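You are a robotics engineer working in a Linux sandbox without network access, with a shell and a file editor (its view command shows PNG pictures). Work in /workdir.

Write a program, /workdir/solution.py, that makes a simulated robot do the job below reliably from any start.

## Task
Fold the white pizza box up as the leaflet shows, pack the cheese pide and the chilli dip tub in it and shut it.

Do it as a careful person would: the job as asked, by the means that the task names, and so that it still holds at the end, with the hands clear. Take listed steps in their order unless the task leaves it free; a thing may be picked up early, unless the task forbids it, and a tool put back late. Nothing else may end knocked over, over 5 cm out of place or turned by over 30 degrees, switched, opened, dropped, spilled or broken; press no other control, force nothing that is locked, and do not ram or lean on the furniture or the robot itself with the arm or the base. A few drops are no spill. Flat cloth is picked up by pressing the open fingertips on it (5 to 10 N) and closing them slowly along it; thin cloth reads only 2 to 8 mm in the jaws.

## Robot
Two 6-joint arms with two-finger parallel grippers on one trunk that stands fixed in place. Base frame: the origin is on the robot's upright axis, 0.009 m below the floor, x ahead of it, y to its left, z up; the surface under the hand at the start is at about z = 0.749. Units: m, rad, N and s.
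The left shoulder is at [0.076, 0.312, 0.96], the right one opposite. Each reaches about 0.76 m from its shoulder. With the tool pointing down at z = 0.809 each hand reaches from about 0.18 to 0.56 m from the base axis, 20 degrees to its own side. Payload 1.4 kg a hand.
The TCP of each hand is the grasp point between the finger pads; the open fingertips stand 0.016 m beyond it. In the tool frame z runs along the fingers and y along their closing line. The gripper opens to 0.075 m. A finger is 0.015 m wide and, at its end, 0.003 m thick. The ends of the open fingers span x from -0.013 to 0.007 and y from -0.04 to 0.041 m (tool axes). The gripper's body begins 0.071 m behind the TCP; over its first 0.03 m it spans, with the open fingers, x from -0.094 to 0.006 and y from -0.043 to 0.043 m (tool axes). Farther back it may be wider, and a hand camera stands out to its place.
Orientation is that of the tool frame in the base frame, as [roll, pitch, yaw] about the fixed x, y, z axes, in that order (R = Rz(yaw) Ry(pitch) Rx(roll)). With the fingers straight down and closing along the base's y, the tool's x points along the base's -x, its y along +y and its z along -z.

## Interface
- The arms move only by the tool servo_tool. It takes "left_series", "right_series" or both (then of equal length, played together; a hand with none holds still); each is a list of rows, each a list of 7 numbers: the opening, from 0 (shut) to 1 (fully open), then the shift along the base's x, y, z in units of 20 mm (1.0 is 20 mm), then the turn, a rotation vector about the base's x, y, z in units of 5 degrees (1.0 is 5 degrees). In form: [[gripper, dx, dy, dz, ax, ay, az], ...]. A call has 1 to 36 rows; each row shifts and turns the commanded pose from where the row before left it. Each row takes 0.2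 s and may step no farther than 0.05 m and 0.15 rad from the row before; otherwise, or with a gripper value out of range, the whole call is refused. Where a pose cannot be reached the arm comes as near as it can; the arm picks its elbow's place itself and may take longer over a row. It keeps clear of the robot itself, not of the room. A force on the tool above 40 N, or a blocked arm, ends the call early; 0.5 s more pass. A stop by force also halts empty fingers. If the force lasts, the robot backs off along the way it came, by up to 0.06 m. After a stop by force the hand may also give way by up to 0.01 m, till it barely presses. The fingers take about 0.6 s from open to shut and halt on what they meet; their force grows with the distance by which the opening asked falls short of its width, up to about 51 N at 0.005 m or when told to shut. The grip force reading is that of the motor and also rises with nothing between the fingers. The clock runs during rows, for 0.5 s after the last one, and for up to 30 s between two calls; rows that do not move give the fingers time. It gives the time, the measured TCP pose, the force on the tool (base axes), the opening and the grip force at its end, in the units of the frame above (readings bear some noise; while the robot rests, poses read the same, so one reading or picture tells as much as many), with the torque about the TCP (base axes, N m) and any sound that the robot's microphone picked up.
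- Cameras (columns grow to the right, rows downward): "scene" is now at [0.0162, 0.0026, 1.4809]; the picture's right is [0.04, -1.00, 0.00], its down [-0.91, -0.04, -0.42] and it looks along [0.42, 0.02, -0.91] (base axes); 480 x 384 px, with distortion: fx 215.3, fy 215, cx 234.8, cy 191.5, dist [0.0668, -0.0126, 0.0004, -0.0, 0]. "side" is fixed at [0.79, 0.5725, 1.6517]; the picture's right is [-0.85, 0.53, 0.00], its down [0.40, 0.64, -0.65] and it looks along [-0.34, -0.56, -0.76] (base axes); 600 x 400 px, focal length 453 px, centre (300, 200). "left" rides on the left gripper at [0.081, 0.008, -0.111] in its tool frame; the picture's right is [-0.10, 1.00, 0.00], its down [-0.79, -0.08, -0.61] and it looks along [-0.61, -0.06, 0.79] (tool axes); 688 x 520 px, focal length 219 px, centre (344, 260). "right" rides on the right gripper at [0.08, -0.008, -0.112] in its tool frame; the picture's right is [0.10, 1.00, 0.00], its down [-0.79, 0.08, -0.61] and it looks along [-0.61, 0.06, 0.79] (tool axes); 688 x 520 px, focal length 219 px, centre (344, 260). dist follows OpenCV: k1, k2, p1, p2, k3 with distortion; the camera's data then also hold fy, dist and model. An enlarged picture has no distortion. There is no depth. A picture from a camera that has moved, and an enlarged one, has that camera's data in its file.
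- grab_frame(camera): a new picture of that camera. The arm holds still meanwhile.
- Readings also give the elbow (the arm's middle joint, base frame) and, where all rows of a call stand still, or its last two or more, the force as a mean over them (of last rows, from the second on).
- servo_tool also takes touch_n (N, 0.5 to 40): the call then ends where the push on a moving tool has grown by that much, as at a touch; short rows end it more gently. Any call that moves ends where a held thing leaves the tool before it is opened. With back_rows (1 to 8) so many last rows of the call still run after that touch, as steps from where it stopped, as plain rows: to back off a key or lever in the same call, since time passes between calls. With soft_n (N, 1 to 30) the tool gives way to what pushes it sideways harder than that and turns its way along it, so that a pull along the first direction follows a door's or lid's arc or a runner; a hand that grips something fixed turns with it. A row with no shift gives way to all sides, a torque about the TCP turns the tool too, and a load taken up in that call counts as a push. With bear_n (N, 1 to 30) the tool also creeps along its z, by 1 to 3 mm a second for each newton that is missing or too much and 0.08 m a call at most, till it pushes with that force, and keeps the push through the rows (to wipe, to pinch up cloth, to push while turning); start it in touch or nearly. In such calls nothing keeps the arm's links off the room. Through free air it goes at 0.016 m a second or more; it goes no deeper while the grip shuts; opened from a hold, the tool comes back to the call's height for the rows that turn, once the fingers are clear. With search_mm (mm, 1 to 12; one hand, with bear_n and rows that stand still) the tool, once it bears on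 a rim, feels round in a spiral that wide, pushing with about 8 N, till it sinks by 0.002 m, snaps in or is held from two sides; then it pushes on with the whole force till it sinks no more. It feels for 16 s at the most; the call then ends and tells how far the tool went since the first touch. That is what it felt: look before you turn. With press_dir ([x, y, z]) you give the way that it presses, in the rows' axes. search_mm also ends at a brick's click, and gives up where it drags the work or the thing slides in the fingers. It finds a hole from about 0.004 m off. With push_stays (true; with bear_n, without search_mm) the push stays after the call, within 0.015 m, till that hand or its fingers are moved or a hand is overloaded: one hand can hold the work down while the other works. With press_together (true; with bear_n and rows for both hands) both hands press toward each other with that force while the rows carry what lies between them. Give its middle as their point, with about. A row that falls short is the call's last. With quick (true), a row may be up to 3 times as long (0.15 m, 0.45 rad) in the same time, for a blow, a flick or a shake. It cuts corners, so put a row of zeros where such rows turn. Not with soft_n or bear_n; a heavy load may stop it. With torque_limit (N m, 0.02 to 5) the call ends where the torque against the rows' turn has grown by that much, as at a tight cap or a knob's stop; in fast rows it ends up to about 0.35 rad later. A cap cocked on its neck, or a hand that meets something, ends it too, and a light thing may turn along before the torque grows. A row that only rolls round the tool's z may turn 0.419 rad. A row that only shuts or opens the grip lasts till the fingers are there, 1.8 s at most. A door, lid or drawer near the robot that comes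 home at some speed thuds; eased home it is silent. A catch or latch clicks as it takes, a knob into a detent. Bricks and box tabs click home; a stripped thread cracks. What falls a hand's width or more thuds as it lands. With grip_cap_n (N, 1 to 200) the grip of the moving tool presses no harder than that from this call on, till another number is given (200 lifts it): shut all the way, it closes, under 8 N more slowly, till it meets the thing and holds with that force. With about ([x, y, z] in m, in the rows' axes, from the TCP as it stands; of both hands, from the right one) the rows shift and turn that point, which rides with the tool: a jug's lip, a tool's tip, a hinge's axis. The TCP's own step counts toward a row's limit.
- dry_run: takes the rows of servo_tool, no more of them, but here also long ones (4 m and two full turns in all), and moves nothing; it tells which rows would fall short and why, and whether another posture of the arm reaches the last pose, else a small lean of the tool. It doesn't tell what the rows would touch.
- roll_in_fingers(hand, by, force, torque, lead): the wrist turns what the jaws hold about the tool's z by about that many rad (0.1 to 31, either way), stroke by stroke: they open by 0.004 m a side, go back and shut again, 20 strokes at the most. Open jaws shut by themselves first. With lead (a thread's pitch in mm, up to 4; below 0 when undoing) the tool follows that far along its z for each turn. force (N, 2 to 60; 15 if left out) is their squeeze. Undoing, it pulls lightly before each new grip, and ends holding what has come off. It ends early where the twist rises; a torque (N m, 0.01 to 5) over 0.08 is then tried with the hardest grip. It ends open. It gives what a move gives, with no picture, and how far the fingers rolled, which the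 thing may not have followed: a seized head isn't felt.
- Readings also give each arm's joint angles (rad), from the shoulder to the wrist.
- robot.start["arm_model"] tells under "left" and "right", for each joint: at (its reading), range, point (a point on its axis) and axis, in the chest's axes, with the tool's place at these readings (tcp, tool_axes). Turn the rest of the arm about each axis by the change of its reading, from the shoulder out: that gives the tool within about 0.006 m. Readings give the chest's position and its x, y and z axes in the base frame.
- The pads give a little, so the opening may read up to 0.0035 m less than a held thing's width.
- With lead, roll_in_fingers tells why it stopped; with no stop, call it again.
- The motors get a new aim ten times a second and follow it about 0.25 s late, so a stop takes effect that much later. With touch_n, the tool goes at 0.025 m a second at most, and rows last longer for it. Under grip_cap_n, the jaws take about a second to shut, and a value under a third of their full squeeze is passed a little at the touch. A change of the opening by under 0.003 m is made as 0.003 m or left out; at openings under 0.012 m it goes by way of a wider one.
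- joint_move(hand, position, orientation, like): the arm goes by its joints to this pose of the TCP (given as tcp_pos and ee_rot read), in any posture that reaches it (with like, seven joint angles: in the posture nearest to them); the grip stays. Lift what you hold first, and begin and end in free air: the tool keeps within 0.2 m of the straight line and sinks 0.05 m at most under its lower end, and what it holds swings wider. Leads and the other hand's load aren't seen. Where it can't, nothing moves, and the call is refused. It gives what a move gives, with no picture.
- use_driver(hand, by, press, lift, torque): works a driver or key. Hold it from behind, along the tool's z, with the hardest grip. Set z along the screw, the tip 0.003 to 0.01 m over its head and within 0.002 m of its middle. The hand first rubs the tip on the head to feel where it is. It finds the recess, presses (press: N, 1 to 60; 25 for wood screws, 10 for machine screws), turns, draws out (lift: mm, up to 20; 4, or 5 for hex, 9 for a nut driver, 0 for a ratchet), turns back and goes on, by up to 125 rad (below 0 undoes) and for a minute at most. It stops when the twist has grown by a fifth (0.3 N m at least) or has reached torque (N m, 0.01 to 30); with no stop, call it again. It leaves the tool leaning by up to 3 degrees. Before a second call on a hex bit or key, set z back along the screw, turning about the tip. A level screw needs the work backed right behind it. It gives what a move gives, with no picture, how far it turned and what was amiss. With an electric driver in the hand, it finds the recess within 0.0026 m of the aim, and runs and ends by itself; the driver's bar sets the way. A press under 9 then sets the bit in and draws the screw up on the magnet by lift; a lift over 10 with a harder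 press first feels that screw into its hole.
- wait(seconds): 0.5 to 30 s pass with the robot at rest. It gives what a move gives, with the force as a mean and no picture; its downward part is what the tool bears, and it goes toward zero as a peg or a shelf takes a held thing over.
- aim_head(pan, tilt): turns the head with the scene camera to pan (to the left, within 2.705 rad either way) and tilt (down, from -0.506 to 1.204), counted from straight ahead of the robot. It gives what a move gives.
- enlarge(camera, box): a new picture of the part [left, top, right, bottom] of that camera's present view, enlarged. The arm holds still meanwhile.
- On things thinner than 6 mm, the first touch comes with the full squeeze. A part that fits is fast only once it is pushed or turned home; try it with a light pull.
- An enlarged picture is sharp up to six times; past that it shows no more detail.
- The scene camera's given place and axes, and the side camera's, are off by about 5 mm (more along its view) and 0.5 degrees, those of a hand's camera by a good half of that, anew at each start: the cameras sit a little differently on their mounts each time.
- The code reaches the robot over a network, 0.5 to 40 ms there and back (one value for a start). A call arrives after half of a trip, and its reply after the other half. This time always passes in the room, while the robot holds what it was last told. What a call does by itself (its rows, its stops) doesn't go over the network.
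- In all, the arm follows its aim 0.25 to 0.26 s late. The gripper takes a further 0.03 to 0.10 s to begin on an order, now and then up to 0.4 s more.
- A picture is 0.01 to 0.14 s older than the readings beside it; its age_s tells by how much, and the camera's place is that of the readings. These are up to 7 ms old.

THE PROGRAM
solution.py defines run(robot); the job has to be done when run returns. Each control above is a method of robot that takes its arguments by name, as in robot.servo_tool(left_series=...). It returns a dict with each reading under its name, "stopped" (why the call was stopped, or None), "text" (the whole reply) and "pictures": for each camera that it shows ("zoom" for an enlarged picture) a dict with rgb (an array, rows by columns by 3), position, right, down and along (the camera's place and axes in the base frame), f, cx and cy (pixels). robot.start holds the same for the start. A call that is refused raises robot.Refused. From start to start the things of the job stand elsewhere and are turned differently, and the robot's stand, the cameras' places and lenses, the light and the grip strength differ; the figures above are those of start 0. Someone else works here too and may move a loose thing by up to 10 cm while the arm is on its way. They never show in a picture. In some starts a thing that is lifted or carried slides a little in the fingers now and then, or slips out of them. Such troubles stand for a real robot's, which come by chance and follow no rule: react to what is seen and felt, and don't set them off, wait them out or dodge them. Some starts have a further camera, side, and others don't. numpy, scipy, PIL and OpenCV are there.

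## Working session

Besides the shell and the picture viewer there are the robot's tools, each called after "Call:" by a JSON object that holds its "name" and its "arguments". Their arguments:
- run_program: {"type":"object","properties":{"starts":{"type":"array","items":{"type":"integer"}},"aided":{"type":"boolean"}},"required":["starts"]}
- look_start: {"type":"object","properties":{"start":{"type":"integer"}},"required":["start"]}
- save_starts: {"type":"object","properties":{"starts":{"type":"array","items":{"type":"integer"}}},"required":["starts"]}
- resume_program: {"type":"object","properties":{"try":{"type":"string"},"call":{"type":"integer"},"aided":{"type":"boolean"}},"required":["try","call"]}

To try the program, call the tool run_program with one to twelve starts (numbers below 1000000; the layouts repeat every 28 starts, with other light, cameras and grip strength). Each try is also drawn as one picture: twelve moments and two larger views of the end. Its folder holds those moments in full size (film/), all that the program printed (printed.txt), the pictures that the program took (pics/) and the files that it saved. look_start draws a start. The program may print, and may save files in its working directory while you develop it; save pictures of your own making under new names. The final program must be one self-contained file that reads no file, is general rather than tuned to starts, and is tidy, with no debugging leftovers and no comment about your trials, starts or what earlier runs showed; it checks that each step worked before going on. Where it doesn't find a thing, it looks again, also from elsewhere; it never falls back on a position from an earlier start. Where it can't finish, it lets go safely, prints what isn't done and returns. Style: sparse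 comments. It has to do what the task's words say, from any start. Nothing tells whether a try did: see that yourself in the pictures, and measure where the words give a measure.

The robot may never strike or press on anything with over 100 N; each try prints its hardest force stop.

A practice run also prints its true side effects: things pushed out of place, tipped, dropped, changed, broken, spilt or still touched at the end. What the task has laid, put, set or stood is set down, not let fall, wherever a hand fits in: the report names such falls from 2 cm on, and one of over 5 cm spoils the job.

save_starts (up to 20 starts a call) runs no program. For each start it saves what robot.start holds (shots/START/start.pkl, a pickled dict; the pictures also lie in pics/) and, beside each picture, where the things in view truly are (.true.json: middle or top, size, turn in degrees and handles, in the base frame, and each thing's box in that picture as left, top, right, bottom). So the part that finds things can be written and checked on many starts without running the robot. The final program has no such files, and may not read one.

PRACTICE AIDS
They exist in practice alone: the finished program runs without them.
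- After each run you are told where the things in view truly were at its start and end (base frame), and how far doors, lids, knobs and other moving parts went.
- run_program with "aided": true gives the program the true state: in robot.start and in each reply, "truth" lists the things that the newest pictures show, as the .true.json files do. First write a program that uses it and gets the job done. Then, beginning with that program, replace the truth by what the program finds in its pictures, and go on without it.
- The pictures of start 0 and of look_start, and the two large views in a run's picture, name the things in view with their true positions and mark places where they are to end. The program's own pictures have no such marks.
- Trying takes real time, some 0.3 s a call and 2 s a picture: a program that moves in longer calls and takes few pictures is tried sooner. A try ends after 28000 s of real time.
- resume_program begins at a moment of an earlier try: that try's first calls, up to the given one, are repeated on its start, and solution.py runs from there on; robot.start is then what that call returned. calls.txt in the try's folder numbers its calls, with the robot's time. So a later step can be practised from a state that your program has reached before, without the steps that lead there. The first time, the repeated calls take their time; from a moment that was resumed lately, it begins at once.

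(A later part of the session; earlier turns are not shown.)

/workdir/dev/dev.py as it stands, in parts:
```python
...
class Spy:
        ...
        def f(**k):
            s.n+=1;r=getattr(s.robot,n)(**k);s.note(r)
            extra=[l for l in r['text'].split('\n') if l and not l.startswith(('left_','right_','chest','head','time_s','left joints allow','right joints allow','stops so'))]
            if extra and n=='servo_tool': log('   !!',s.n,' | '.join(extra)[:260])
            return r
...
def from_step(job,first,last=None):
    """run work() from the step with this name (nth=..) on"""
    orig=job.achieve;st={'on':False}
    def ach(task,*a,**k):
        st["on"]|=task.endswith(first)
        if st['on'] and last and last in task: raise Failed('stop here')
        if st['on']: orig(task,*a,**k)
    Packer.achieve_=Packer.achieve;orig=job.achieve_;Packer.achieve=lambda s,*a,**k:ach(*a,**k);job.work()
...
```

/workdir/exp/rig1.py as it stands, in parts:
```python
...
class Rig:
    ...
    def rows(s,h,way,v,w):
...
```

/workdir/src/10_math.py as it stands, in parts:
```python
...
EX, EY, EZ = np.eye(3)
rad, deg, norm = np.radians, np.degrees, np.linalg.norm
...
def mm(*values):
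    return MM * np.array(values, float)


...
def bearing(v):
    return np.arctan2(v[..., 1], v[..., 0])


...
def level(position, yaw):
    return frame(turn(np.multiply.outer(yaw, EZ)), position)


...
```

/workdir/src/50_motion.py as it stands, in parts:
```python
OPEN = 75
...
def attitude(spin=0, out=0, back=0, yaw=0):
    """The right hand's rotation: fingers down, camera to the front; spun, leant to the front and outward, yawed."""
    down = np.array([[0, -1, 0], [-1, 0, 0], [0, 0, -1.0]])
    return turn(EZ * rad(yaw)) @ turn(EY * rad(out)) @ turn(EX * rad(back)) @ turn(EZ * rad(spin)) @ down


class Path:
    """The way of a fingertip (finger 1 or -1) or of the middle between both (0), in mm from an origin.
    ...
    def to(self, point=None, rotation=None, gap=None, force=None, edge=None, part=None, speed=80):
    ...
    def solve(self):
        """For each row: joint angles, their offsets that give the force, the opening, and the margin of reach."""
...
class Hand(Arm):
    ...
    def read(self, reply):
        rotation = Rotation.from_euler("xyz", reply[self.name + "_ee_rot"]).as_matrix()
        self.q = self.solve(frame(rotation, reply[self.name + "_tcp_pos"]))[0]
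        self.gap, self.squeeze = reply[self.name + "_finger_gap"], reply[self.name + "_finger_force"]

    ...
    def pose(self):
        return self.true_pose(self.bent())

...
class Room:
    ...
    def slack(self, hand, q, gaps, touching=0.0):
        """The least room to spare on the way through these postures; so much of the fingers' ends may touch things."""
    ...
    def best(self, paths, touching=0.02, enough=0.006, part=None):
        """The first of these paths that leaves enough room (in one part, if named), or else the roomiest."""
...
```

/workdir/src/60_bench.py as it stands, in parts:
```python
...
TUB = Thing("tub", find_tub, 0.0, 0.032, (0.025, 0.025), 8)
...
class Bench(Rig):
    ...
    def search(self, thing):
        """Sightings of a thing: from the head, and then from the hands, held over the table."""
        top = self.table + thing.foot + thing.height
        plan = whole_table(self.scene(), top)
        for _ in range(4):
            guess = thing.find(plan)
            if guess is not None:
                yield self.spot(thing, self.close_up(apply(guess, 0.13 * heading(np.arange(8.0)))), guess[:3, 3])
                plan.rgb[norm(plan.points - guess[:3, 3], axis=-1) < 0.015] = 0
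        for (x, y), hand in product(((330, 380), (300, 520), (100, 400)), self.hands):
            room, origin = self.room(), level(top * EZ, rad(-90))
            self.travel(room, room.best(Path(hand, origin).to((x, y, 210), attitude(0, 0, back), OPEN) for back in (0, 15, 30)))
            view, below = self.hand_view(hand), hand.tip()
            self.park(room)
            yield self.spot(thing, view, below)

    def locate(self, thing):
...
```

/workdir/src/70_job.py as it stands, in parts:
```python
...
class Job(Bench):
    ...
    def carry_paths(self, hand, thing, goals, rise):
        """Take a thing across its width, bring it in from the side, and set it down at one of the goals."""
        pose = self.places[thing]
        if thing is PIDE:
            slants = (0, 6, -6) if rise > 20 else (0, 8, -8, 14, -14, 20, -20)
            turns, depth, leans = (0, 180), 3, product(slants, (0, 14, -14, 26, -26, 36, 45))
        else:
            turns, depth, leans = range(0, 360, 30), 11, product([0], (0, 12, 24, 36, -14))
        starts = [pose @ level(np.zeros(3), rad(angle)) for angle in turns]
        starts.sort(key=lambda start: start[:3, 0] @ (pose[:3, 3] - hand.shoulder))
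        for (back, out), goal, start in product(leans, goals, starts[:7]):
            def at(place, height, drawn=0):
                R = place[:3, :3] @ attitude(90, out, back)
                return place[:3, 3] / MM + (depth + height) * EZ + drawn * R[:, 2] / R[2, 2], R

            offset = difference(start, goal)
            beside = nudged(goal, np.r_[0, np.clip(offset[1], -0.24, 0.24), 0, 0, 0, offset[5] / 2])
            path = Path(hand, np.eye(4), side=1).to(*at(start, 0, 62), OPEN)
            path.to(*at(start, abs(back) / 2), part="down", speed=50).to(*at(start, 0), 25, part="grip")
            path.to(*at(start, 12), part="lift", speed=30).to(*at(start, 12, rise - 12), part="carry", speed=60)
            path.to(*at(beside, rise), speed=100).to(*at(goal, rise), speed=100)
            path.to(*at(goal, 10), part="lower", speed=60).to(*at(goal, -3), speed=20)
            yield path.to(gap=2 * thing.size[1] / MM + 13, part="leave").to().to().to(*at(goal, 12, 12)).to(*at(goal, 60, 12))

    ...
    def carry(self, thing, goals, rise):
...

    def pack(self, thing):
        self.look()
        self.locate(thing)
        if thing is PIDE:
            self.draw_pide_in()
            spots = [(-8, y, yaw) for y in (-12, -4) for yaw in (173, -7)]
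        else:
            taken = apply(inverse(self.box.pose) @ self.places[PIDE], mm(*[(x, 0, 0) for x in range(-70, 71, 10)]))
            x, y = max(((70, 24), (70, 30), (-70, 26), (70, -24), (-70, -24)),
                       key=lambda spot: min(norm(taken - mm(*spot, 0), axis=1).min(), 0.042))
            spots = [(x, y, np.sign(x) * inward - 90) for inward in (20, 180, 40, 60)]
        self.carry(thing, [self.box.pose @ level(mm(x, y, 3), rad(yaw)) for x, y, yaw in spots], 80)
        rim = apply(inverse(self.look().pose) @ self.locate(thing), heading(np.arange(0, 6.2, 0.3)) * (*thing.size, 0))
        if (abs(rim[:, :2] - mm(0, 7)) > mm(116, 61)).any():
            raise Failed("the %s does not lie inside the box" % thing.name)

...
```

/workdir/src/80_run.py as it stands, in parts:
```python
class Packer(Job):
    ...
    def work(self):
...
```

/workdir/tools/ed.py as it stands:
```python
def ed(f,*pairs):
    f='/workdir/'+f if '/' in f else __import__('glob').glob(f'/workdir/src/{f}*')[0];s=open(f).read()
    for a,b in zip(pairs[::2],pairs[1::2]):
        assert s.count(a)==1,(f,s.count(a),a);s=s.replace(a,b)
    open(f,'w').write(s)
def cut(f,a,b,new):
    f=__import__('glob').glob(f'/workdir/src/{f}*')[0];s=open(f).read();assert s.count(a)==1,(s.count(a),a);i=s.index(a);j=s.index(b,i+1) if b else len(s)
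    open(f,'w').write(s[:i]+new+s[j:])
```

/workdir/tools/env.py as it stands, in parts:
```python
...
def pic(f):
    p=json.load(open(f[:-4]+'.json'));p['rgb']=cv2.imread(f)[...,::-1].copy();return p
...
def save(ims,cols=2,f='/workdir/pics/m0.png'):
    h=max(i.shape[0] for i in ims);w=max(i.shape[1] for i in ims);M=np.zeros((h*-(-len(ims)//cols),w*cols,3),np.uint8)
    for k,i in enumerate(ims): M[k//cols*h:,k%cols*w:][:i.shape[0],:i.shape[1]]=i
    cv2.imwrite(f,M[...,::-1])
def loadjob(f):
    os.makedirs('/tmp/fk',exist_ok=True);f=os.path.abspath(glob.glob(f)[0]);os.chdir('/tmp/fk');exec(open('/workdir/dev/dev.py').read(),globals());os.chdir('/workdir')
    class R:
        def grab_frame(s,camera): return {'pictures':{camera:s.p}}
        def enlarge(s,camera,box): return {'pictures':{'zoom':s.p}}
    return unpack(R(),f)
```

View /workdir/pics/m0.png

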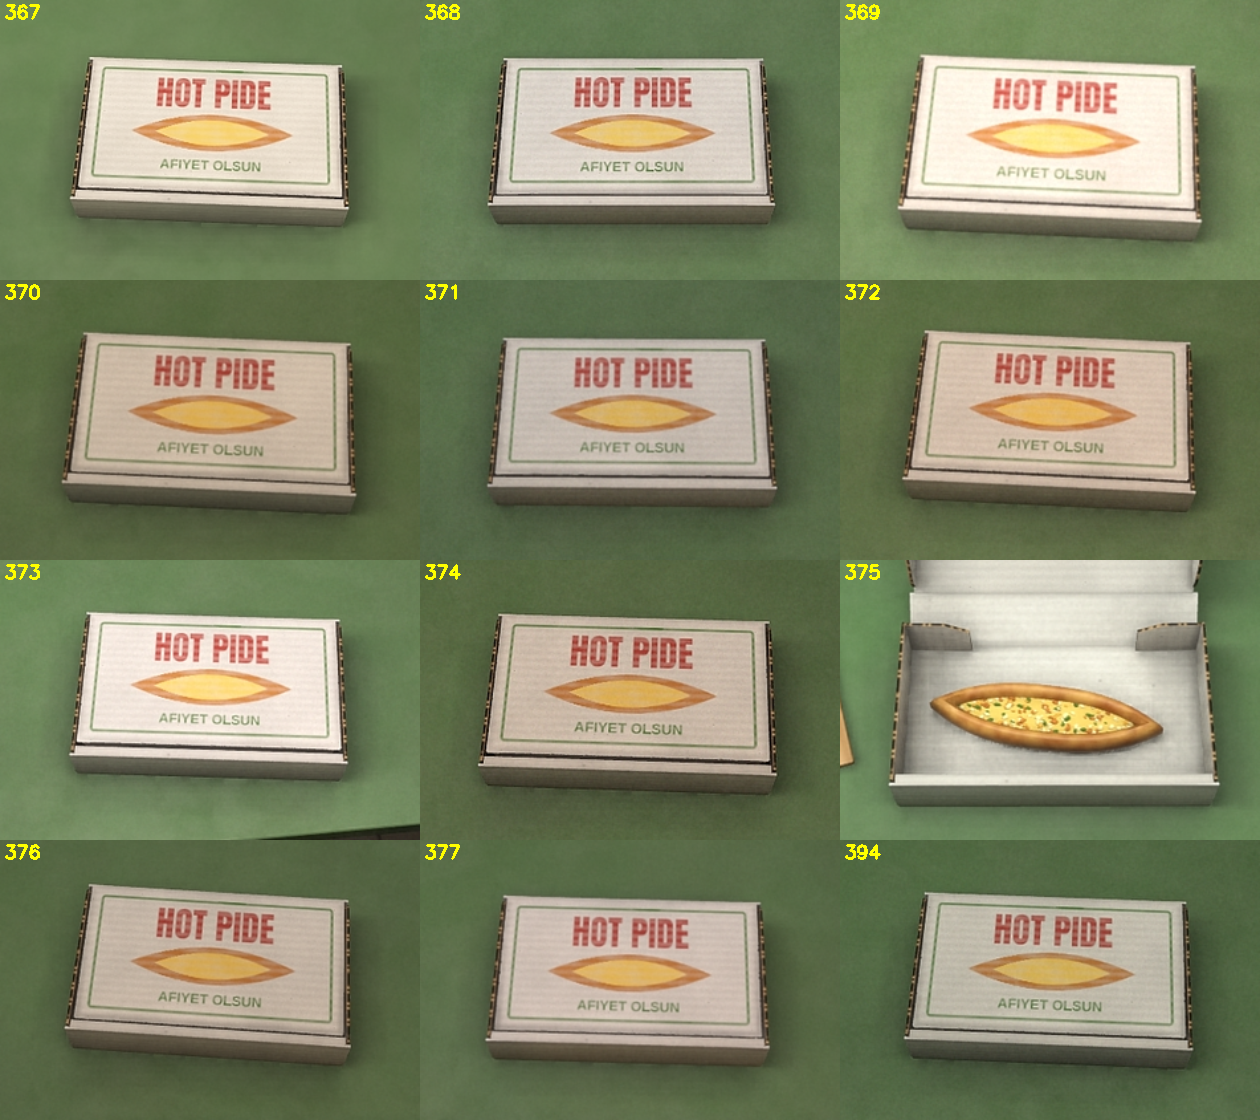

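View /workdir/runs/111_start375/film.png

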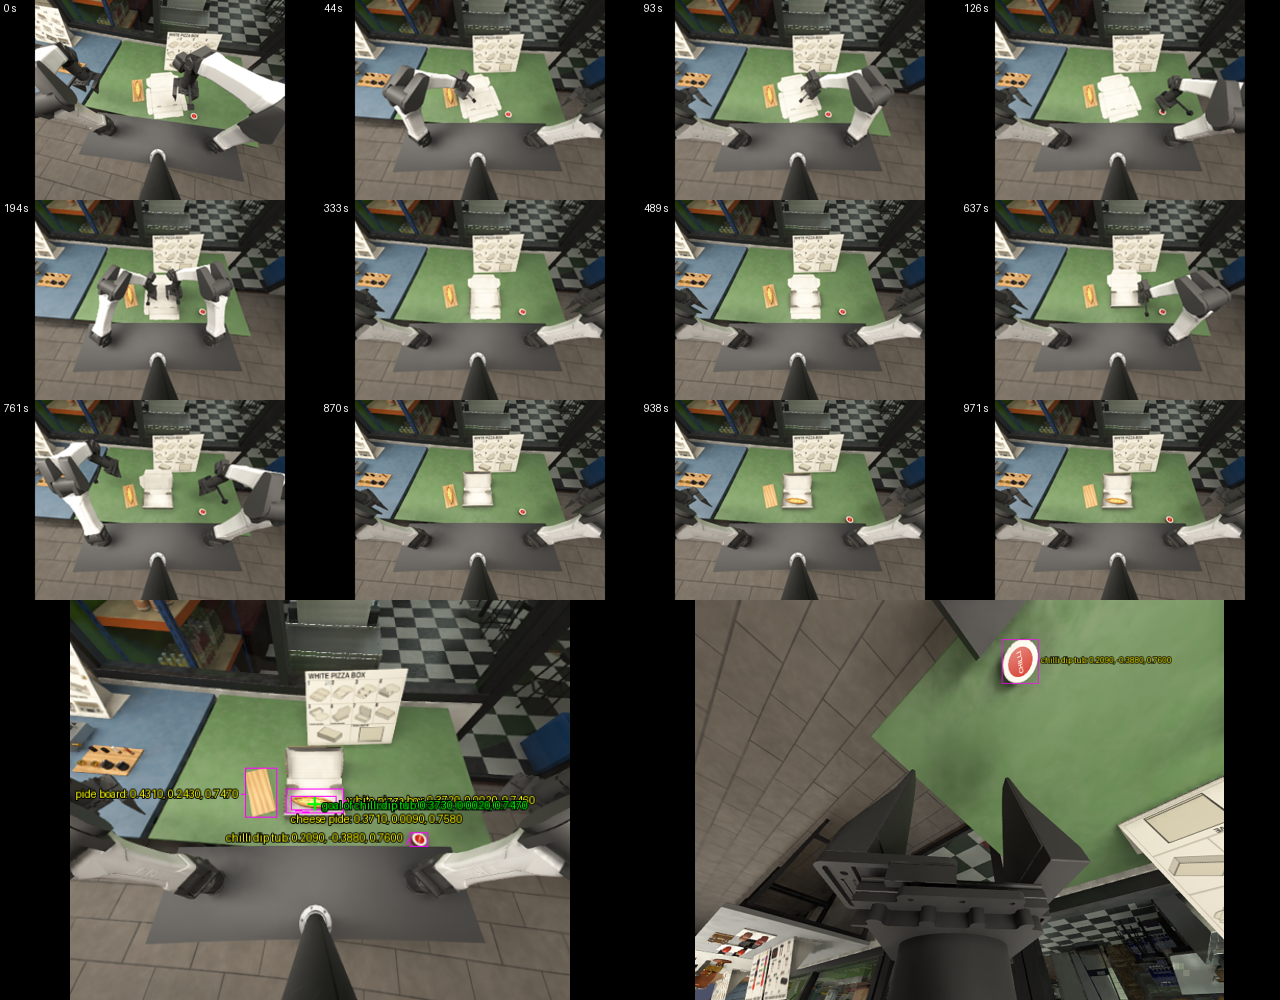

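```bash
cd /workdir && ls runs/104_start366/cp*; nproc; cat > exp/tubmap.py <<'E'
exec(open('/workdir/tools/env.py').read())
from multiprocessing import Pool
job=loadjob('runs/104_start366/cp420_*.pkl')
print(job.right.limits, job.right.shoulder, job.table)
def one(p):
    job.places[TUB]=level(np.r_[p,job.table],0.)
    goals=[job.box.pose @ level(mm(70, 24, 3), rad(i-90)) for i in (20,180,40,60)]
    try:
        room=job.room(without=['tub'])
        path=room.best(job.carry_paths(job.right,TUB,goals,80),touching=0.034,enough=0.003)
        q,push,g,m=path.solve()
        return '%4d'%round(1000*min(room.slack(job.right,q,g,0.034),0.1*(m.min()-.06)))
    except Failed: return '   X'
xs=np.r_[np.arange(0.14,0.29,0.02),0.35,0.45,0.55,0.6,0.65];ys=np.arange(-0.2,-0.61,-0.05)
with Pool(os.cpu_count()) as P: R=P.map(one,list(product(xs,ys)))
print('     ',*['%4d'%round(y*100) for y in ys])
for i,x in enumerate(xs): print('%.2f '%x,*R[i*len(ys):(i+1)*len(ys)])
E
time OMP_NUM_THREADS=1 python3 exp/tubmap.py; grep -n "def find_tub" -A32 src/40_vision.py; grep -n "def whole_table" -A8 src/40_vision.py
```

```text
runs/104_start366/cp137_228.pkl
runs/104_start366/cp175_299.pkl
runs/104_start366/cp188_342.pkl
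runs/104_start366/cp214_414.pkl
runs/104_start366/cp227_458.pkl
runs/104_start366/cp253_528.pkl
runs/104_start366/cp264_562.pkl
runs/104_start366/cp301_620.pkl
runs/104_start366/cp312_652.pkl
runs/104_start366/cp323_671.pkl
runs/104_start366/cp334_708.pkl
runs/104_start366/cp349_758.pkl
runs/104_start366/cp368_818.pkl
runs/104_start366/cp384_868.pkl
runs/104_start366/cp386_868.pkl
runs/104_start366/cp403_901.pkl
runs/104_start366/cp420_929.pkl
runs/104_start366/cp436_979.pkl
runs/104_start366/cp4_5.pkl
runs/104_start366/cp66_102.pkl
runs/104_start366/cp99_158.pkl
2
[[-2.583  3.019]
 [-1.536  2.059]
 [ 0.035  3.054]
 [-1.536  1.536]
 [ 0.035  3.107]
 [-2.059  2.059]] [ 0.06 -0.3   0.96] 0.7388403092871383
       -20  -25  -30  -35  -40  -45  -50  -55  -60
0.14     X    X    X    X    X    X    X    X    X
0.16     X    X    X    X    X    X    X    X    X
0.18     X    X    X    X    X    X    X    X    X
0.20     X    X    X    X    X    X    X    X    X
0.22     1    1    2    2    3    2    1    1    1
0.24     5    5    5    5    5    5    5    5    5
0.26     5    4    4    4    5    5    5    5    5
0.28     5    5    5    5    5    5    5    5    5
0.35     5    5    5    5    5    5    5    5    5
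0.45     5    5    5    5    5    5    5    5    5
0.55     5    5    5    5    3    5    6    3    3
0.60     3    3    3    3    3    3    3    1    1
0.65     1    3    3    3    1    1    1    1    X
148:def find_tub(plan):
149-    """The pose of the tub, a red label in a white ring, if the plan shows it."""
150-    r, g, b = plan.rgb.transpose(2, 0, 1) + 1
151-    red = np.clip(4 * (r - g) / r - 0.6, 0, 1) * (g - b < 0.2 * r) * (r > 60)
152-    radius = norm(plan.patch(0.036), axis=-1)
153-    label, ring, around = (mean_over((radius >= a) & (radius < b)) for a, b in mm((0, 16), (17, 24), (25, 35)))
154-    score, pose = plan.match([(red, label - ring), (plan.white, ring - label - 0.2 * around), (plan.green, -label - ring)])
155-    return pose if score > 0.6 else None
156-
157-
158-def find_pide(plan):
159-    """The pose of the pide, a boat of yellow cheese in a darker crust, if the plan shows it."""
160-    r, g, b = plan.rgb.transpose(2, 0, 1) + 1
161-    warm = (b < 0.8 * r) & (g < 1.05 * r) & (g > 1.15 * b) & (r > 50)
162-    x, y, _ = np.moveaxis(plan.patch(0.1), -1, 0) / MM
163-    cheese, inner, outer = (abs(y) / width + (x / length) ** 2 < 1 for length, width in ((70, 15), (76, 18), (95, 27)))
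164-    cheese, crust = mean_over(cheese), mean_over(outer & ~inner)
165-    layers = [(warm * (g / r - 0.4), cheese), (warm * (1.1 - g / r), crust)]
166-    score, pose = plan.match(layers, np.arange(0, 180, 1.25 * plan.cell / MM))
167-    return pose if score - 0.7 > (0.08 if plan.cell < 0.002 else 0.02) else None
168-
169-
170-def white_balance(view, box):
171-    colours = view.at(view.rgb, box.cloud())[view.at(view.white, box.cloud()) > 0.9] - 8
172-    colour = np.median(colours, 0) if len(colours) > 50 else np.ones(3)
173-    return colour.mean() / colour
174-
175-
176-def best_move(view, box, moves, blur, skip=()):
177-    """The one of these moves after which the box's outline has card inside it and table outside it."""
178-    _, points, _, normal = (column[::3] for column in edge_pixels(view, box, skip))
179-    pixels = view.project(apply(moves[:, None], points))
180-    inner, outer = (pixels + s * normal * view.focal / norm(points - view.eye, axis=1)[:, None] for s in (-blur, blur))
136:def whole_table(view, height):
137-    return Plan(view, (0.4, 0, height), 0.72, 0.004)
138-
139-
140-def find_blank(view, height):
141-    plan = whole_table(view, height)
142-    patch = plan.patch(0.33)
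143-    card = covers(patch, 0.001)
144-    shape = np.where(plan.distance_to(card) < -0.025, 0.3, 2.0 * card - covers(patch, 0.025))
real	0m57.709s
user	1m43.790s
sys	0m1.857s
```

```bash
cd /workdir && python3 - <<'E'
exec(open('tools/ed.py').read())
ed('70','product([0], (0, 12, 24, 36, -14))','product([0], (0, 12, 24, 36, -14, -26, -36, -45))',
'''    def pack(self, thing):
''','''    def draw_tub_out(self):
        """Move a tub that stands right by the robot to where the hand can take it from above."""
        x, y, z = self.places[TUB][:3, 3]
        if x < 0.23:
            spot = np.array([0.28, np.copysign(max(abs(y), 0.26), y), z])
            self.carry(TUB, [level(spot, rad(yaw)) for yaw in (180, 150, 210)], 16)
            self.locate(TUB)

    def pack(self, thing):
''',
'''        else:
            taken = ''','''        else:
            self.draw_tub_out()
            taken = ''')
ed('60','((330, 380), (300, 520), (100, 400))','((330, 380), (330, 270), (300, 520), (100, 400))')
E
cat > exp/tubmap2.py <<'E'
exec(open('/workdir/tools/env.py').read())
from multiprocessing import Pool
job=loadjob('runs/104_start366/cp420_*.pkl')
def one(p):
    job.places[TUB]=level(np.r_[p,job.table],0.)
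    goals=[level(np.array([0.28,min(p[1],-.26),job.table]),rad(i)) for i in (180,150,210)]
    try:
        room=job.room(without=['tub'])
        path=room.best(job.carry_paths(job.right,TUB,goals,16),touching=0.034,enough=0.003)
        q,push,g,m=path.solve();R=path.rows[0].rotation
        return '%3d/%3d/%4d'%(round(1000*min(room.slack(job.right,q,g,0.034),0.1*(m.min()-.06))),round(-deg(np.arcsin(R[2,0]))),round(deg(bearing(R[:,0]))))
    except Failed: return '           X'
xs=np.arange(0.15,0.235,0.01);ys=np.arange(-0.15,-0.56,-0.08)
with Pool(os.cpu_count()) as P: R=P.map(one,list(product(xs,ys)))
print('     ',*['%12d'%round(y*100) for y in ys])
for i,x in enumerate(xs): print('%.2f '%x,*R[i*len(ys):(i+1)*len(ys)])
for h in job.hands:
    room=job.room();p=room.best(Path(h,level((job.table+.032)*EZ,rad(-90))).to((330,270,210),attitude(0,0,b),OPEN) for b in (0,15,30));print(p.number,p.solve()[3])
for x,y in ((70, 24), (70, 30), (-70, 26), (70, -24), (-70, -24)):
  for h,tp in ((job.right,(0.35,-0.3)),(job.left,(0.35,0.3))):
    job.places[TUB]=level(np.r_[tp,job.table],0.);out=[]
    for i in (20,180,40,60,0):
        room=job.room(without=['tub'])
        try:
            path=room.best(job.carry_paths(h,TUB,[job.box.pose@level(mm(x,y,3),rad(np.sign(x)*i-90))],80),touching=0.034,enough=0.003);q,push,g,m=path.solve();out.append((i,path.number,round(1000*room.slack(h,q,g,.034))))
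        except Failed: out.append((i,'X'))
    print(x,y,h.name,out)
E
time OMP_NUM_THREADS=1 python3 exp/tubmap2.py; grep -n "servo_tool\|wait\|grab" runs/111_start373/calls.txt | tail -75 | cut -d: -f2 | tr '\n' ';'
```

```text
               -15          -23          -31          -39          -47          -55
0.15             X            X            X            X            X            X
0.16             X            X            X            X            X            X
0.17             X            X  -3/-36/ 180  -3/-36/ 180            X            X
0.18             X   4/-36/ 180   5/-36/ 180   7/-36/ 180   7/-36/ 180   6/-36/ 180
0.19   -1/-36/ 150   8/-36/ 180   8/-36/ 180   8/-36/ 180   8/-36/ 180   8/-36/ 180
0.20    6/-36/ 150   5/-26/-150   7/-26/-150  10/-26/-150   4/-26/ 180   6/-26/ 180
0.21    6/-36/ 150  14/-26/-150   7/-26/ 180   4/-26/ 150   6/-26/ 150   8/-26/ 150
0.22    5/-14/-120  10/-14/-120  12/-14/-120  12/-14/-120  13/-26/ 120   5/-14/-150
0.23    5/  0/-120   5/  0/-120   6/  0/-120   6/  0/-120   6/  0/-120   8/-14/ 120
0 [0.154]
0 [0.198]
70 24 right [(20, 0, 5), (180, 'X'), (40, 0, 3), (60, 0, 6), (0, 7, 6)]
70 24 left [(20, 19, 2), (180, 'X'), (40, 'X'), (60, 0, 6), (0, 7, 6)]
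70 30 right [(20, 7, 6), (180, 'X'), (40, 7, 6), (60, 0, 3), (0, 7, 6)]
70 30 left [(20, 19, 2), (180, 'X'), (40, 'X'), (60, 0, 3), (0, 14, 5)]
-70 26 right [(20, 7, 6), (180, 'X'), (40, 0, 3), (60, 0, 4), (0, 7, 6)]
-70 26 left [(20, 0, 3), (180, 'X'), (40, 0, 3), (60, 0, 4), (0, 7, 6)]
70 -24 right [(20, 0, 9), (180, 'X'), (40, 0, 10), (60, 28, 6), (0, 0, 7)]
70 -24 left [(20, 0, 9), (180, 'X'), (40, 0, 10), (60, 28, 6), (0, 7, 6)]
-70 -24 right [(20, 0, 9), (180, 'X'), (40, 0, 10), (60, 28, 6), (0, 0, 7)]
-70 -24 left [(20, 0, 9), (180, 'X'), (40, 0, 10), (60, 28, 6), (0, 0, 7)]
360 807.0 s grab_frame;361 808.8 s servo_tool;362 810.9 s servo_tool;363 813.4 s servo_tool;364 814.3 s servo_tool;365 815.0 s servo_tool;366 818.0 s servo_tool;367 830.5 s wait;368 833.4 s servo_tool;369 834.7 s servo_tool;370 837.0 s servo_tool;371 841.8 s servo_tool;372 846.3 s servo_tool;374 849.1 s grab_frame;376 854.9 s servo_tool;377 855.9 s wait;378 855.9 s grab_frame;379 857.4 s servo_tool;380 860.3 s servo_tool;381 861.6 s servo_tool;382 863.3 s servo_tool;383 868.5 s servo_tool;386 869.2 s grab_frame;388 873.6 s servo_tool;389 874.6 s wait;390 874.6 s grab_frame;391 877.3 s servo_tool;392 880.0 s servo_tool;393 882.0 s wait;394 882.9 s servo_tool;395 885.0 s servo_tool;396 889.7 s servo_tool;397 891.6 s servo_tool;398 896.7 s servo_tool;401 897.4 s grab_frame;403 901.6 s servo_tool;404 902.6 s wait;405 902.6 s grab_frame;406 905.4 s servo_tool;407 907.9 s servo_tool;408 909.9 s wait;409 910.8 s servo_tool;410 916.9 s servo_tool;411 919.4 s servo_tool;412 921.8 s servo_tool;413 926.9 s servo_tool;415 927.2 s grab_frame;418 929.0 s grab_frame;420 931.8 s servo_tool;421 932.8 s wait;422 932.8 s grab_frame;423 934.8 s servo_tool;424 937.3 s servo_tool;425 939.3 s wait;426 940.2 s servo_tool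;427 945.6 s servo_tool;428 948.1 s servo_tool;429 950.6 s servo_tool;430 955.1 s servo_tool;432 955.5 s grab_frame;436 965.7 s servo_tool;437 966.7 s wait;438 966.7 s grab_frame;439 968.8 s servo_tool;440 971.5 s servo_tool;441 977.6 s servo_tool;442 980.8 s servo_tool;443 985.3 s servo_tool;444 987.3 s servo_tool;445 988.9 s servo_tool;446 991.6 s servo_tool;447 992.9 s servo_tool;448 1001.4 s wait;449 1003.1 s servo_tool;450 1008.6 s servo_tool;
real	1m1.049s
user	1m43.514s
sys	0m1.066s
```

```bash
cd /workdir && python3 - <<'E'
exec(open('tools/ed.py').read())
ed('70','for inward in (20, 180, 40, 60)','for inward in (20, 40, 60)')
exec(open('tools/env.py').read())
fs=sorted(glob.glob('runs/111_start373/pics/*.png'))[-17:];print([f[-13:] for f in fs])
fs=[f for f in fs if 'left' in f or 'zoom' in f][:7]
save([cv2.putText(cv2.resize(pic(f)['rgb'],(344,260)),f[-12:],(4,18),0,.6,(255,255,0),2) for f in fs],4)
E
tools/build <<'E'
FROM=None
def script(job,resumed): job.work()
E
```

```text
['450_scene.png', '/451_zoom.png', '/454_left.png', '/463_zoom.png', '464_scene.png', '/465_zoom.png', '/466_zoom.png', '467_scene.png', '/468_zoom.png', '471_right.png', '/480_zoom.png', '481_scene.png', '/482_zoom.png', '/483_zoom.png', '/484_zoom.png', '/487_left.png', '/501_zoom.png']
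```

View /workdir/pics/m0.png

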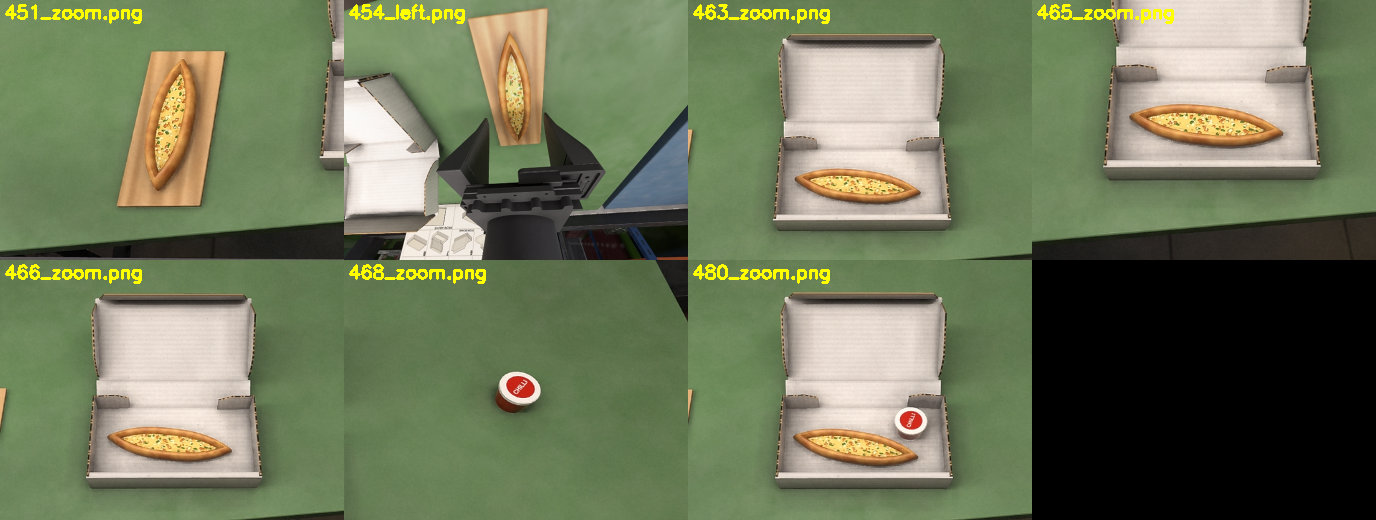

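Call:
{"name": "run_program", "arguments": {"starts": [375], "aided": true}}

```text
start 375: the program ran to its end; ended at 1003 s after 442 calls; force stops 0; side effects: none; picture: runs/112_start375/film.png
truly, at the start (base frame, m): white pizza box middle [0.381, -0.014, 0.746], turned -75.0 degrees; cheese pide middle [0.431, 0.243, 0.761], turned 15.0 degrees; white pizza box inside top [0.382, -0.013, 0.747], turned -75.0 degrees; chilli dip tub middle [0.248, -0.238, 0.76], turned -171.0 degrees; white pizza box inner wall middle [0.24, -0.05, 0.746], turned to -0.0 degrees (shut 90.0, open 0.0); white pizza box wall top middle [0.264, -0.044, 0.746], turned to -0.0 degrees (shut 90.0, open 0.0); white pizza box front wall middle [0.289, -0.037, 0.746], turned to -0.0 degrees (shut 90.0, open 0.0); white pizza box right front ear middle [0.323, -0.178, 0.746], turned to -0.0 degrees (shut 90.0, open 0.0); white pizza box right side middle [0.417, -0.153, 0.746], turned to 0.0 degrees (shut 90.0, open 0.0); white pizza box left front ear middle [0.251, 0.101, 0.746], turned to -0.0 degrees (shut 90.0, open 0.0); pide board middle [0.431, 0.243, 0.747], turned -73.0 degrees; white pizza box back wall middle [0.472, 0.01, 0.746], turned to -0.0 degrees (shut 90.0, open 0.0); white pizza box left side middle [0.344, 0.126, 0.746], turned to 0.0 degrees (shut 90.0, open 0.0); white pizza box right back ear middle [0.507, -0.13, 0.746], turned to 0.0 degrees (shut 90.0, open 0.0); white pizza box left back ear middle [0.435, 0.149, 0.746], turned to 0.0 degrees (shut 90.0, open 0.0); white pizza box lid middle [0.558, 0.032, 0.746], turned to -0.0 degrees (shut 90.0, open 0.0)
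truly, at the end (base frame, m): white pizza box middle [0.377, 0.001, 0.746], turned -94.0 degrees; cheese pide middle [0.376, 0.012, 0.758], turned -100.0 degrees; white pizza box inside top [0.379, 0.001, 0.747], turned -94.0 degrees; chilli dip tub middle [0.405, -0.074, 0.763], turned -125.0 degrees; pide board middle [0.431, 0.243, 0.747], turned -73.0 degrees
truly, parts that move: white pizza box inner wall turns from 90 (shut) to 0 (open) degrees: -0 at the start, -0 to 109.9 on the way, 92.3 at the end; white pizza box wall top turns from 90 (shut) to 0 (open) degrees: -0 at the start, -0 to 97.2 on the way, 86.7 at the end; white pizza box front wall turns from 90 (shut) to 0 (open) degrees: -0 at the start, -0 to 91.4 on the way, 89.4 at the end; white pizza box right front ear turns from 90 (shut) to 0 (open) degrees: -0 at the start, -27.9 to 152.9 on the way, 89.6 at the end; white pizza box right side turns from 90 (shut) to 0 (open) degrees: 0 at the start, 0 to 146.5 on the way, 90 at the end; white pizza box left front ear turns from 90 (shut) to 0 (open) degrees: -0 at the start, -27.9 to 152.6 on the way, 89.6 at the end; white pizza box back wall turns from 90 (shut) to 0 (open) degrees: -0 at the start, -0.9 to 90.5 on the way, 87.8 at the end; white pizza box left side turns from 90 (shut) to 0 (open) degrees: 0 at the start, 0 to 146.4 on the way, 89.7 at the end
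```

```bash
cd /workdir && cut -c1-200 runs/112_start375/log.txt | tail -58
```

```text
   look 379 234/291 [399.  -4.] -90 [ 5. -1.] front=90/89? rim=90/88? inner=90/92? back=34/36? lid=17/13? flap=76/76? RS=89/90? RF=93/90? RB=90/90? RW=88/88? LS=89/89? LF=91/90? LB=94/92? LW=90/89?
== CP 379 fold the flap t 868 real 965
   found tub [ 272. -352.] 0 [ 4. -2.] 159.0 0
  shift to [0.37 0.  ] -89.99999999999999
    plan left 44 #0
    sight left 136 119 3.0
     l.down (0 -66 35) e(0 2 7) F(-1 0 -3) 
     l.grip (1 -66 33) e(1 2 5) F(-1 0 -2) g9  inner=93 box+[ 4 -1  0 -1  0]
     l.slide (4 -90 33) e(1 6 5) F(-1 -1 -1) g9  box+[-23   4   0   0   0]
     l.leave (7 -94 73) e(4 2 0) F(-1 0 0)  rim=87
   look 390 237/292 [379.  -1.] -91 [ 4. -1.] front=90/89? rim=90/87? inner=90/92? back=34/36? lid=17/13? flap=76/76? RS=89/90? RF=93/90? RB=90/90? RW=88/88? LS=89/89? LF=91/90? LB=94/92? LW=90/89?
== CP 390 move the box within reach t 890 real 982
   look 391 236/292 [379.  -1.] -91 [ 4. -1.] front=90/89? rim=90/87? inner=90/92? back=34/36? lid=17/13? flap=76/76? RS=89/90? RF=93/90? RB=90/90? RW=88/88? LS=89/89? LF=91/90? LB=94/92? LW=90/89?
   found pide [431. 240.] 15 [-0. -3.] 15.0 0
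    plan left 7 #4
   found pide [431. 240.] 15 [-0. -3.] 15.0 0
     l.down (433 241 766) e(2 1 6) F(0 0 -3) 
     l.grip (432 241 763) e(1 1 2) F(0 0 -1) g48 
   take 48.6 5.2
     l.lift (428 242 767) e(-2 2 -5) F(0 0 2) g49 
     l.carry (376 10 839) e(1 3 1) F(0 0 0) g48 
     l.lower (377 10 760) e(1 3 5) F(0 0 -1) g48 
     l.leave (376 11 828) e(0 3 -3) F(0 0 1) 
   look 405 236/292 [379.  -1.] -91 [ 4. -1.] front=90/89? rim=90/87? inner=90/92? back=34/36? lid=17/13? flap=76/76? RS=89/90? RF=93/90? RB=90/90? RW=88/88? LS=89/89? LF=91/90? LB=94/92? LW=90/89?
   found pide [372.   9.] 82 [-2. -2.] -98.0 0
== CP 407 pack the pide t 922 real 1012
   look 408 237/292 [379.  -1.] -91 [ 4. -1.] front=90/89? rim=90/87? inner=90/92? back=34/36? lid=17/13? flap=76/76? RS=89/90? RF=93/90? RB=90/90? RW=88/88? LS=89/89? LF=91/90? LB=94/92? LW=90/89?
   found tub [ 272. -352.] 0 [ 4. -2.] 159.0 0
    plan right 6 #24
   found tub [ 272. -350.] 0 [ 4. -1.] 159.0 0
     r.down (274 -353 765) e(2 -1 1) F(0 0 -2) 
     r.grip (272 -353 764) e(0 -1 0) F(0 0 -1) g47 
   take 46.6 10.1
     r.lift (270 -353 774) e(-2 -1 -2) F(0 0 2) g47 
     r.carry (408 -76 845) e(0 -5 -1) F(0 0 0) g47 
     r.lower (409 -74 767) e(1 -3 3) F(0 0 -2) g47 
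     r.leave (405 -76 834) e(-1 -4 -4) F(0 0 1)  RB=88
   look 422 234/292 [379.  -1.] -91 [ 4. -1.] front=90/89? rim=90/87? inner=90/92? back=34/36? lid=17/13? flap=76/76? RS=89/90? RF=93/90? RB=90/88? RW=88/88? LS=89/89? LF=91/90? LB=94/92? LW=90/89?
   found tub [410. -74.] 0 [ 4. -2.] -122.0 0
== CP 424 pack the tub t 951 real 1038
   look 425 235/292 [379.  -1.] -91 [ 4. -1.] front=90/89? rim=90/87? inner=90/92? back=34/36? lid=17/13? flap=76/76? RS=89/90? RF=93/90? RB=90/88? RW=88/88? LS=89/89? LF=91/90? LB=94/92? LW=90/89?
   look 426 241/292 [379.  -1.] -91 [ 4. -1.] front=90/89? rim=90/87? inner=90/92? back=34/36? lid=17/13? flap=76/76? RS=89/90? RF=93/90? RB=90/88? RW=88/88? LS=89/89? LF=91/90? LB=94/92? LW=90/89?
    plan right 22 #1
    plan left 13 #1
    sight left 257 261 1.9
     l.down (50 -67 42) e(0 0 5) F(-1 2 -3) g31 r.down (87 174 50) e(2 -2 -3) F(-1 1 0) 
     l.grip (51 -68 40) e(1 -1 3) F(0 1 -2) g13 
     r.swing (50 -24 104) e(5 -6 -6) F(-1 -1 -2)  lid=62 RB=91 box+[3 1 0 1 0]
     l.tuck (54 -66 42) e(4 2 3) F(-1 -1 -2) g9 r.tuck (45 -18 104) e(0 6 4) F(-2 -2 -4)  lid=69 flap=97 box+[ 0  0  0 -2  0]
     l.lower (51 -70 41) e(1 -2 2) F(0 0 0) g10 r.lower (47 -27 86) e(2 5 3) F(-2 -1 -5)  lid=75 flap=95 box+[-4  0  0 -1  0]
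     l.enter (50 -69 42) e(0 -1 3) F(-2 1 -3) g11 r.enter (48 -30 74) e(3 4 1) F(-2 -1 -5)  lid=81
     l.shut (51 -70 43) e(1 -2 4) F(-1 2 -3) g10 r.shut (48 -34 62) e(3 3 -2) F(-1 -1 -3)  lid=87 flap=91
     l.leave (88 -96 76) e(-2 -1 1) F(0 2 -3)  back=87 box+[ 3  0  0 -1  0]
     r.press (50 -35 45) e(5 3 -1) F(-2 0 -10)  lid=95 flap=85
     r.leave (67 -41 99) e(2 -2 -6) F(1 0 1) 
   shut? 1.0
    dark 4
== CP 442 shut the box t 1003 real 1101
```

```bash
cd /workdir && tools/build <<'E'
FROM='112_start375/cp407'
def script(job,resumed):
    job.locate(TUB)
    job.carry(TUB,[level(np.array([0.209,-0.388,job.table]),rad(y)) for y in (180,150,210)],16)
    job.locate(TUB)
    job.draw_tub_out()
    job.carry(TUB,[level(np.array([0.182,-0.33,job.table]),rad(y)) for y in (180,150,210)],16)
    log('STAGED')
    from_step(job,'pack the tub')
E
```

```text
(no output)
```

Call:
{"name": "resume_program", "arguments": {"try": "112_start375", "call": 407, "aided": true}}

```text
start 375: the program ran to its end; ended at 948 s after 18 calls; force stops 0; side effects: none; picture: runs/113_start375/film.png
truly, at the start (base frame, m): white pizza box middle [0.381, -0.014, 0.746], turned -75.0 degrees; cheese pide middle [0.431, 0.243, 0.761], turned 15.0 degrees; white pizza box inside top [0.382, -0.013, 0.747], turned -75.0 degrees; chilli dip tub middle [0.248, -0.238, 0.76], turned -171.0 degrees; white pizza box inner wall middle [0.24, -0.05, 0.746], turned to -0.0 degrees (shut 90.0, open 0.0); white pizza box wall top middle [0.264, -0.044, 0.746], turned to -0.0 degrees (shut 90.0, open 0.0); white pizza box front wall middle [0.289, -0.037, 0.746], turned to -0.0 degrees (shut 90.0, open 0.0); white pizza box right front ear middle [0.323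, -0.178, 0.746], turned to -0.0 degrees (shut 90.0, open 0.0); white pizza box right side middle [0.417, -0.153, 0.746], turned to 0.0 degrees (shut 90.0, open 0.0); white pizza box left front ear middle [0.251, 0.101, 0.746], turned to -0.0 degrees (shut 90.0, open 0.0); pide board middle [0.431, 0.243, 0.747], turned -73.0 degrees; white pizza box back wall middle [0.472, 0.01, 0.746], turned to -0.0 degrees (shut 90.0, open 0.0); white pizza box left side middle [0.344, 0.126, 0.746], turned to 0.0 degrees (shut 90.0, open 0.0); white pizza box right back ear middle [0.507, -0.13, 0.746], turned to 0.0 degrees (shut 90.0, open 0.0); white pizza box left back ear middle [0.435, 0.149, 0.746], turned to 0.0 degrees (shut 90.0, open 0.0); white pizza box lid middle [0.558, 0.032, 0.746], turned to -0.0 degrees (shut 90.0, open 0.0)
truly, at the end (base frame, m): white pizza box middle [0.375, 0.0, 0.746], turned -91.0 degrees; cheese pide middle [0.374, 0.011, 0.758], turned -98.0 degrees; white pizza box inside top [0.376, 0.0, 0.747], turned -91.0 degrees; chilli dip tub middle [0.206, -0.389, 0.76], turned 159.0 degrees; white pizza box right side middle [0.373, -0.122, 0.768], turned to 90.0 degrees (shut 90.0, open 0.0); white pizza box right front ear middle [0.305, -0.092, 0.768], turned to 89.6 degrees (shut 90.0, open 0.0); white pizza box right back ear middle [0.442, -0.097, 0.768], turned to 89.9 degrees (shut 90.0, open 0.0); white pizza box right lid wing middle [0.514, -0.119, 0.836], turned to 88.2 degrees (shut 90.0, open 0.0); white pizza box wall top middle [0.306, 0.001, 0.791], turned to 86.8 degrees (shut 90.0, open 0.0); pide board middle [0.431, 0.243, 0.747], turned -73.0 degrees; white pizza box front wall middle [0.303, 0.001, 0.768], turned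 to 89.3 degrees (shut 90.0, open 0.0); white pizza box inner wall middle [0.31, 0.001, 0.769], turned to 92.3 degrees (shut 90.0, open 0.0)
truly, parts that move: white pizza box inner wall turns from 90 (shut) to 0 (open) degrees: -0 at the start, -0 to 109.9 on the way, 92.3 at the end; white pizza box wall top turns from 90 (shut) to 0 (open) degrees: -0 at the start, -0 to 97.2 on the way, 86.8 at the end; white pizza box front wall turns from 90 (shut) to 0 (open) degrees: -0 at the start, -0 to 91.4 on the way, 89.3 at the end; white pizza box right front ear turns from 90 (shut) to 0 (open) degrees: -0 at the start, -27.9 to 152.9 on the way, 89.6 at the end; white pizza box right side turns from 90 (shut) to 0 (open) degrees: 0 at the start, 0 to 146.5 on the way, 90 at the end; white pizza box left front ear turns from 90 (shut) to 0 (open) degrees: -0 at the start, -27.9 to 152.6 on the way, 89.6 at the end; white pizza box back wall turns from 90 (shut) to 0 (open) degrees: -0 at the start, -0.9 to 90.5 on the way, 36.3 at the end; white pizza box left side turns from 90 (shut) to 0 (open) degrees: 0 at the start, 0 to 146.4 on the way, 89.3 at the end
```

```bash
cd /workdir && cut -c1-150 runs/113_start375/log.txt | grep -v '^   look' | head -90
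```

```text
resume /workdir/runs/112_start375/cp407_922.pkl
   found tub [ 272. -352.] 0 [ 4. -2.] 159.0 0
    plan right 9 #105
   found tub [ 272. -350.] 0 [ 4. -1.] 159.0 0
     r.down (274 -352 766) e(2 0 2) F(-1 0 -2) 
     r.grip (273 -353 765) e(1 -1 1) F(0 0 -1) g46 
   take 46.3 8.6
     r.lift (273 -353 772) e(1 -1 -3) F(1 0 1) g46 
     r.carry (210 -389 777) e(1 -1 -2) F(0 0 1) g46 
     r.lower (210 -389 765) e(1 -1 4) F(-1 0 -3) g46 
     r.leave (215 -390 834) e(0 -2 -1) F(1 0 1) 
   found tub [ 210. -390.] 0 [ 4. -2.] 159.0 0
    plan right 11 #105
ERROR Failed('the tub is not where it was seen') [('draw_tub_out', 1338), ('carry', 1280)]
```

```bash
cd /workdir && cp $(ls runs/113_start375/pics/*right.png | tail -1) pics/m0.png; sed -n 95,135p src/40_vision.py
```

```text
class Plan:
    """A level square about a centre, as seen from above."""

    def __init__(self, view, centre, half, cell):
        self.centre, self.cell, self.count = np.array(centre), cell, int(half / cell)
        self.points = self.centre + self.patch(half)
        self.rgb, self.green, self.white = (view.at(image, self.points) for image in (view.rgb, view.green, view.white))

    def patch(self, half):
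        n = int(half / self.cell)
        return self.cell * np.moveaxis(np.mgrid[-n:n + 1, -n:n + 1, :1], 0, -1)[:, :, 0]

    def at(self, image, points):
        cells = np.clip(np.round((points - self.centre) / self.cell).astype(int) + self.count, 0, 2 * self.count)
        return image[cells[..., 0], cells[..., 1]]

    def distance_to(self, mask):
        outside, inside = (cv2.distanceTransform(m.astype(np.uint8), cv2.DIST_L2, 5) for m in (~mask, mask))
        return self.cell * (np.minimum(outside, 1e3) - np.minimum(inside, 1e3))

    def match(self, layers, yaws=(0,)):
        """The best sum of (image, template) pairs over all places and yaws: score and pose."""
        best = (-np.inf,)
        for yaw in yaws:
            score = 0
            for image, template in layers:
                spin = cv2.getRotationMatrix2D((len(template) // 2,) * 2, float(yaw), 1)
                template = cv2.warpAffine(np.float32(template), spin, template.shape)
                score += cv2.filter2D(np.float32(image), -1, template, borderType=cv2.BORDER_CONSTANT)
            best = max(best, (score.max(), np.unravel_index(score.argmax(), score.shape), yaw))
        return best[0], level(self.points[best[1]], rad(best[2]))


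def mean_over(mask):
    return mask / mask.sum()


def covers(points, grow=0.0):
    return np.any([within(p.corners, points, grow) for p in PANELS.values()], axis=0)
```

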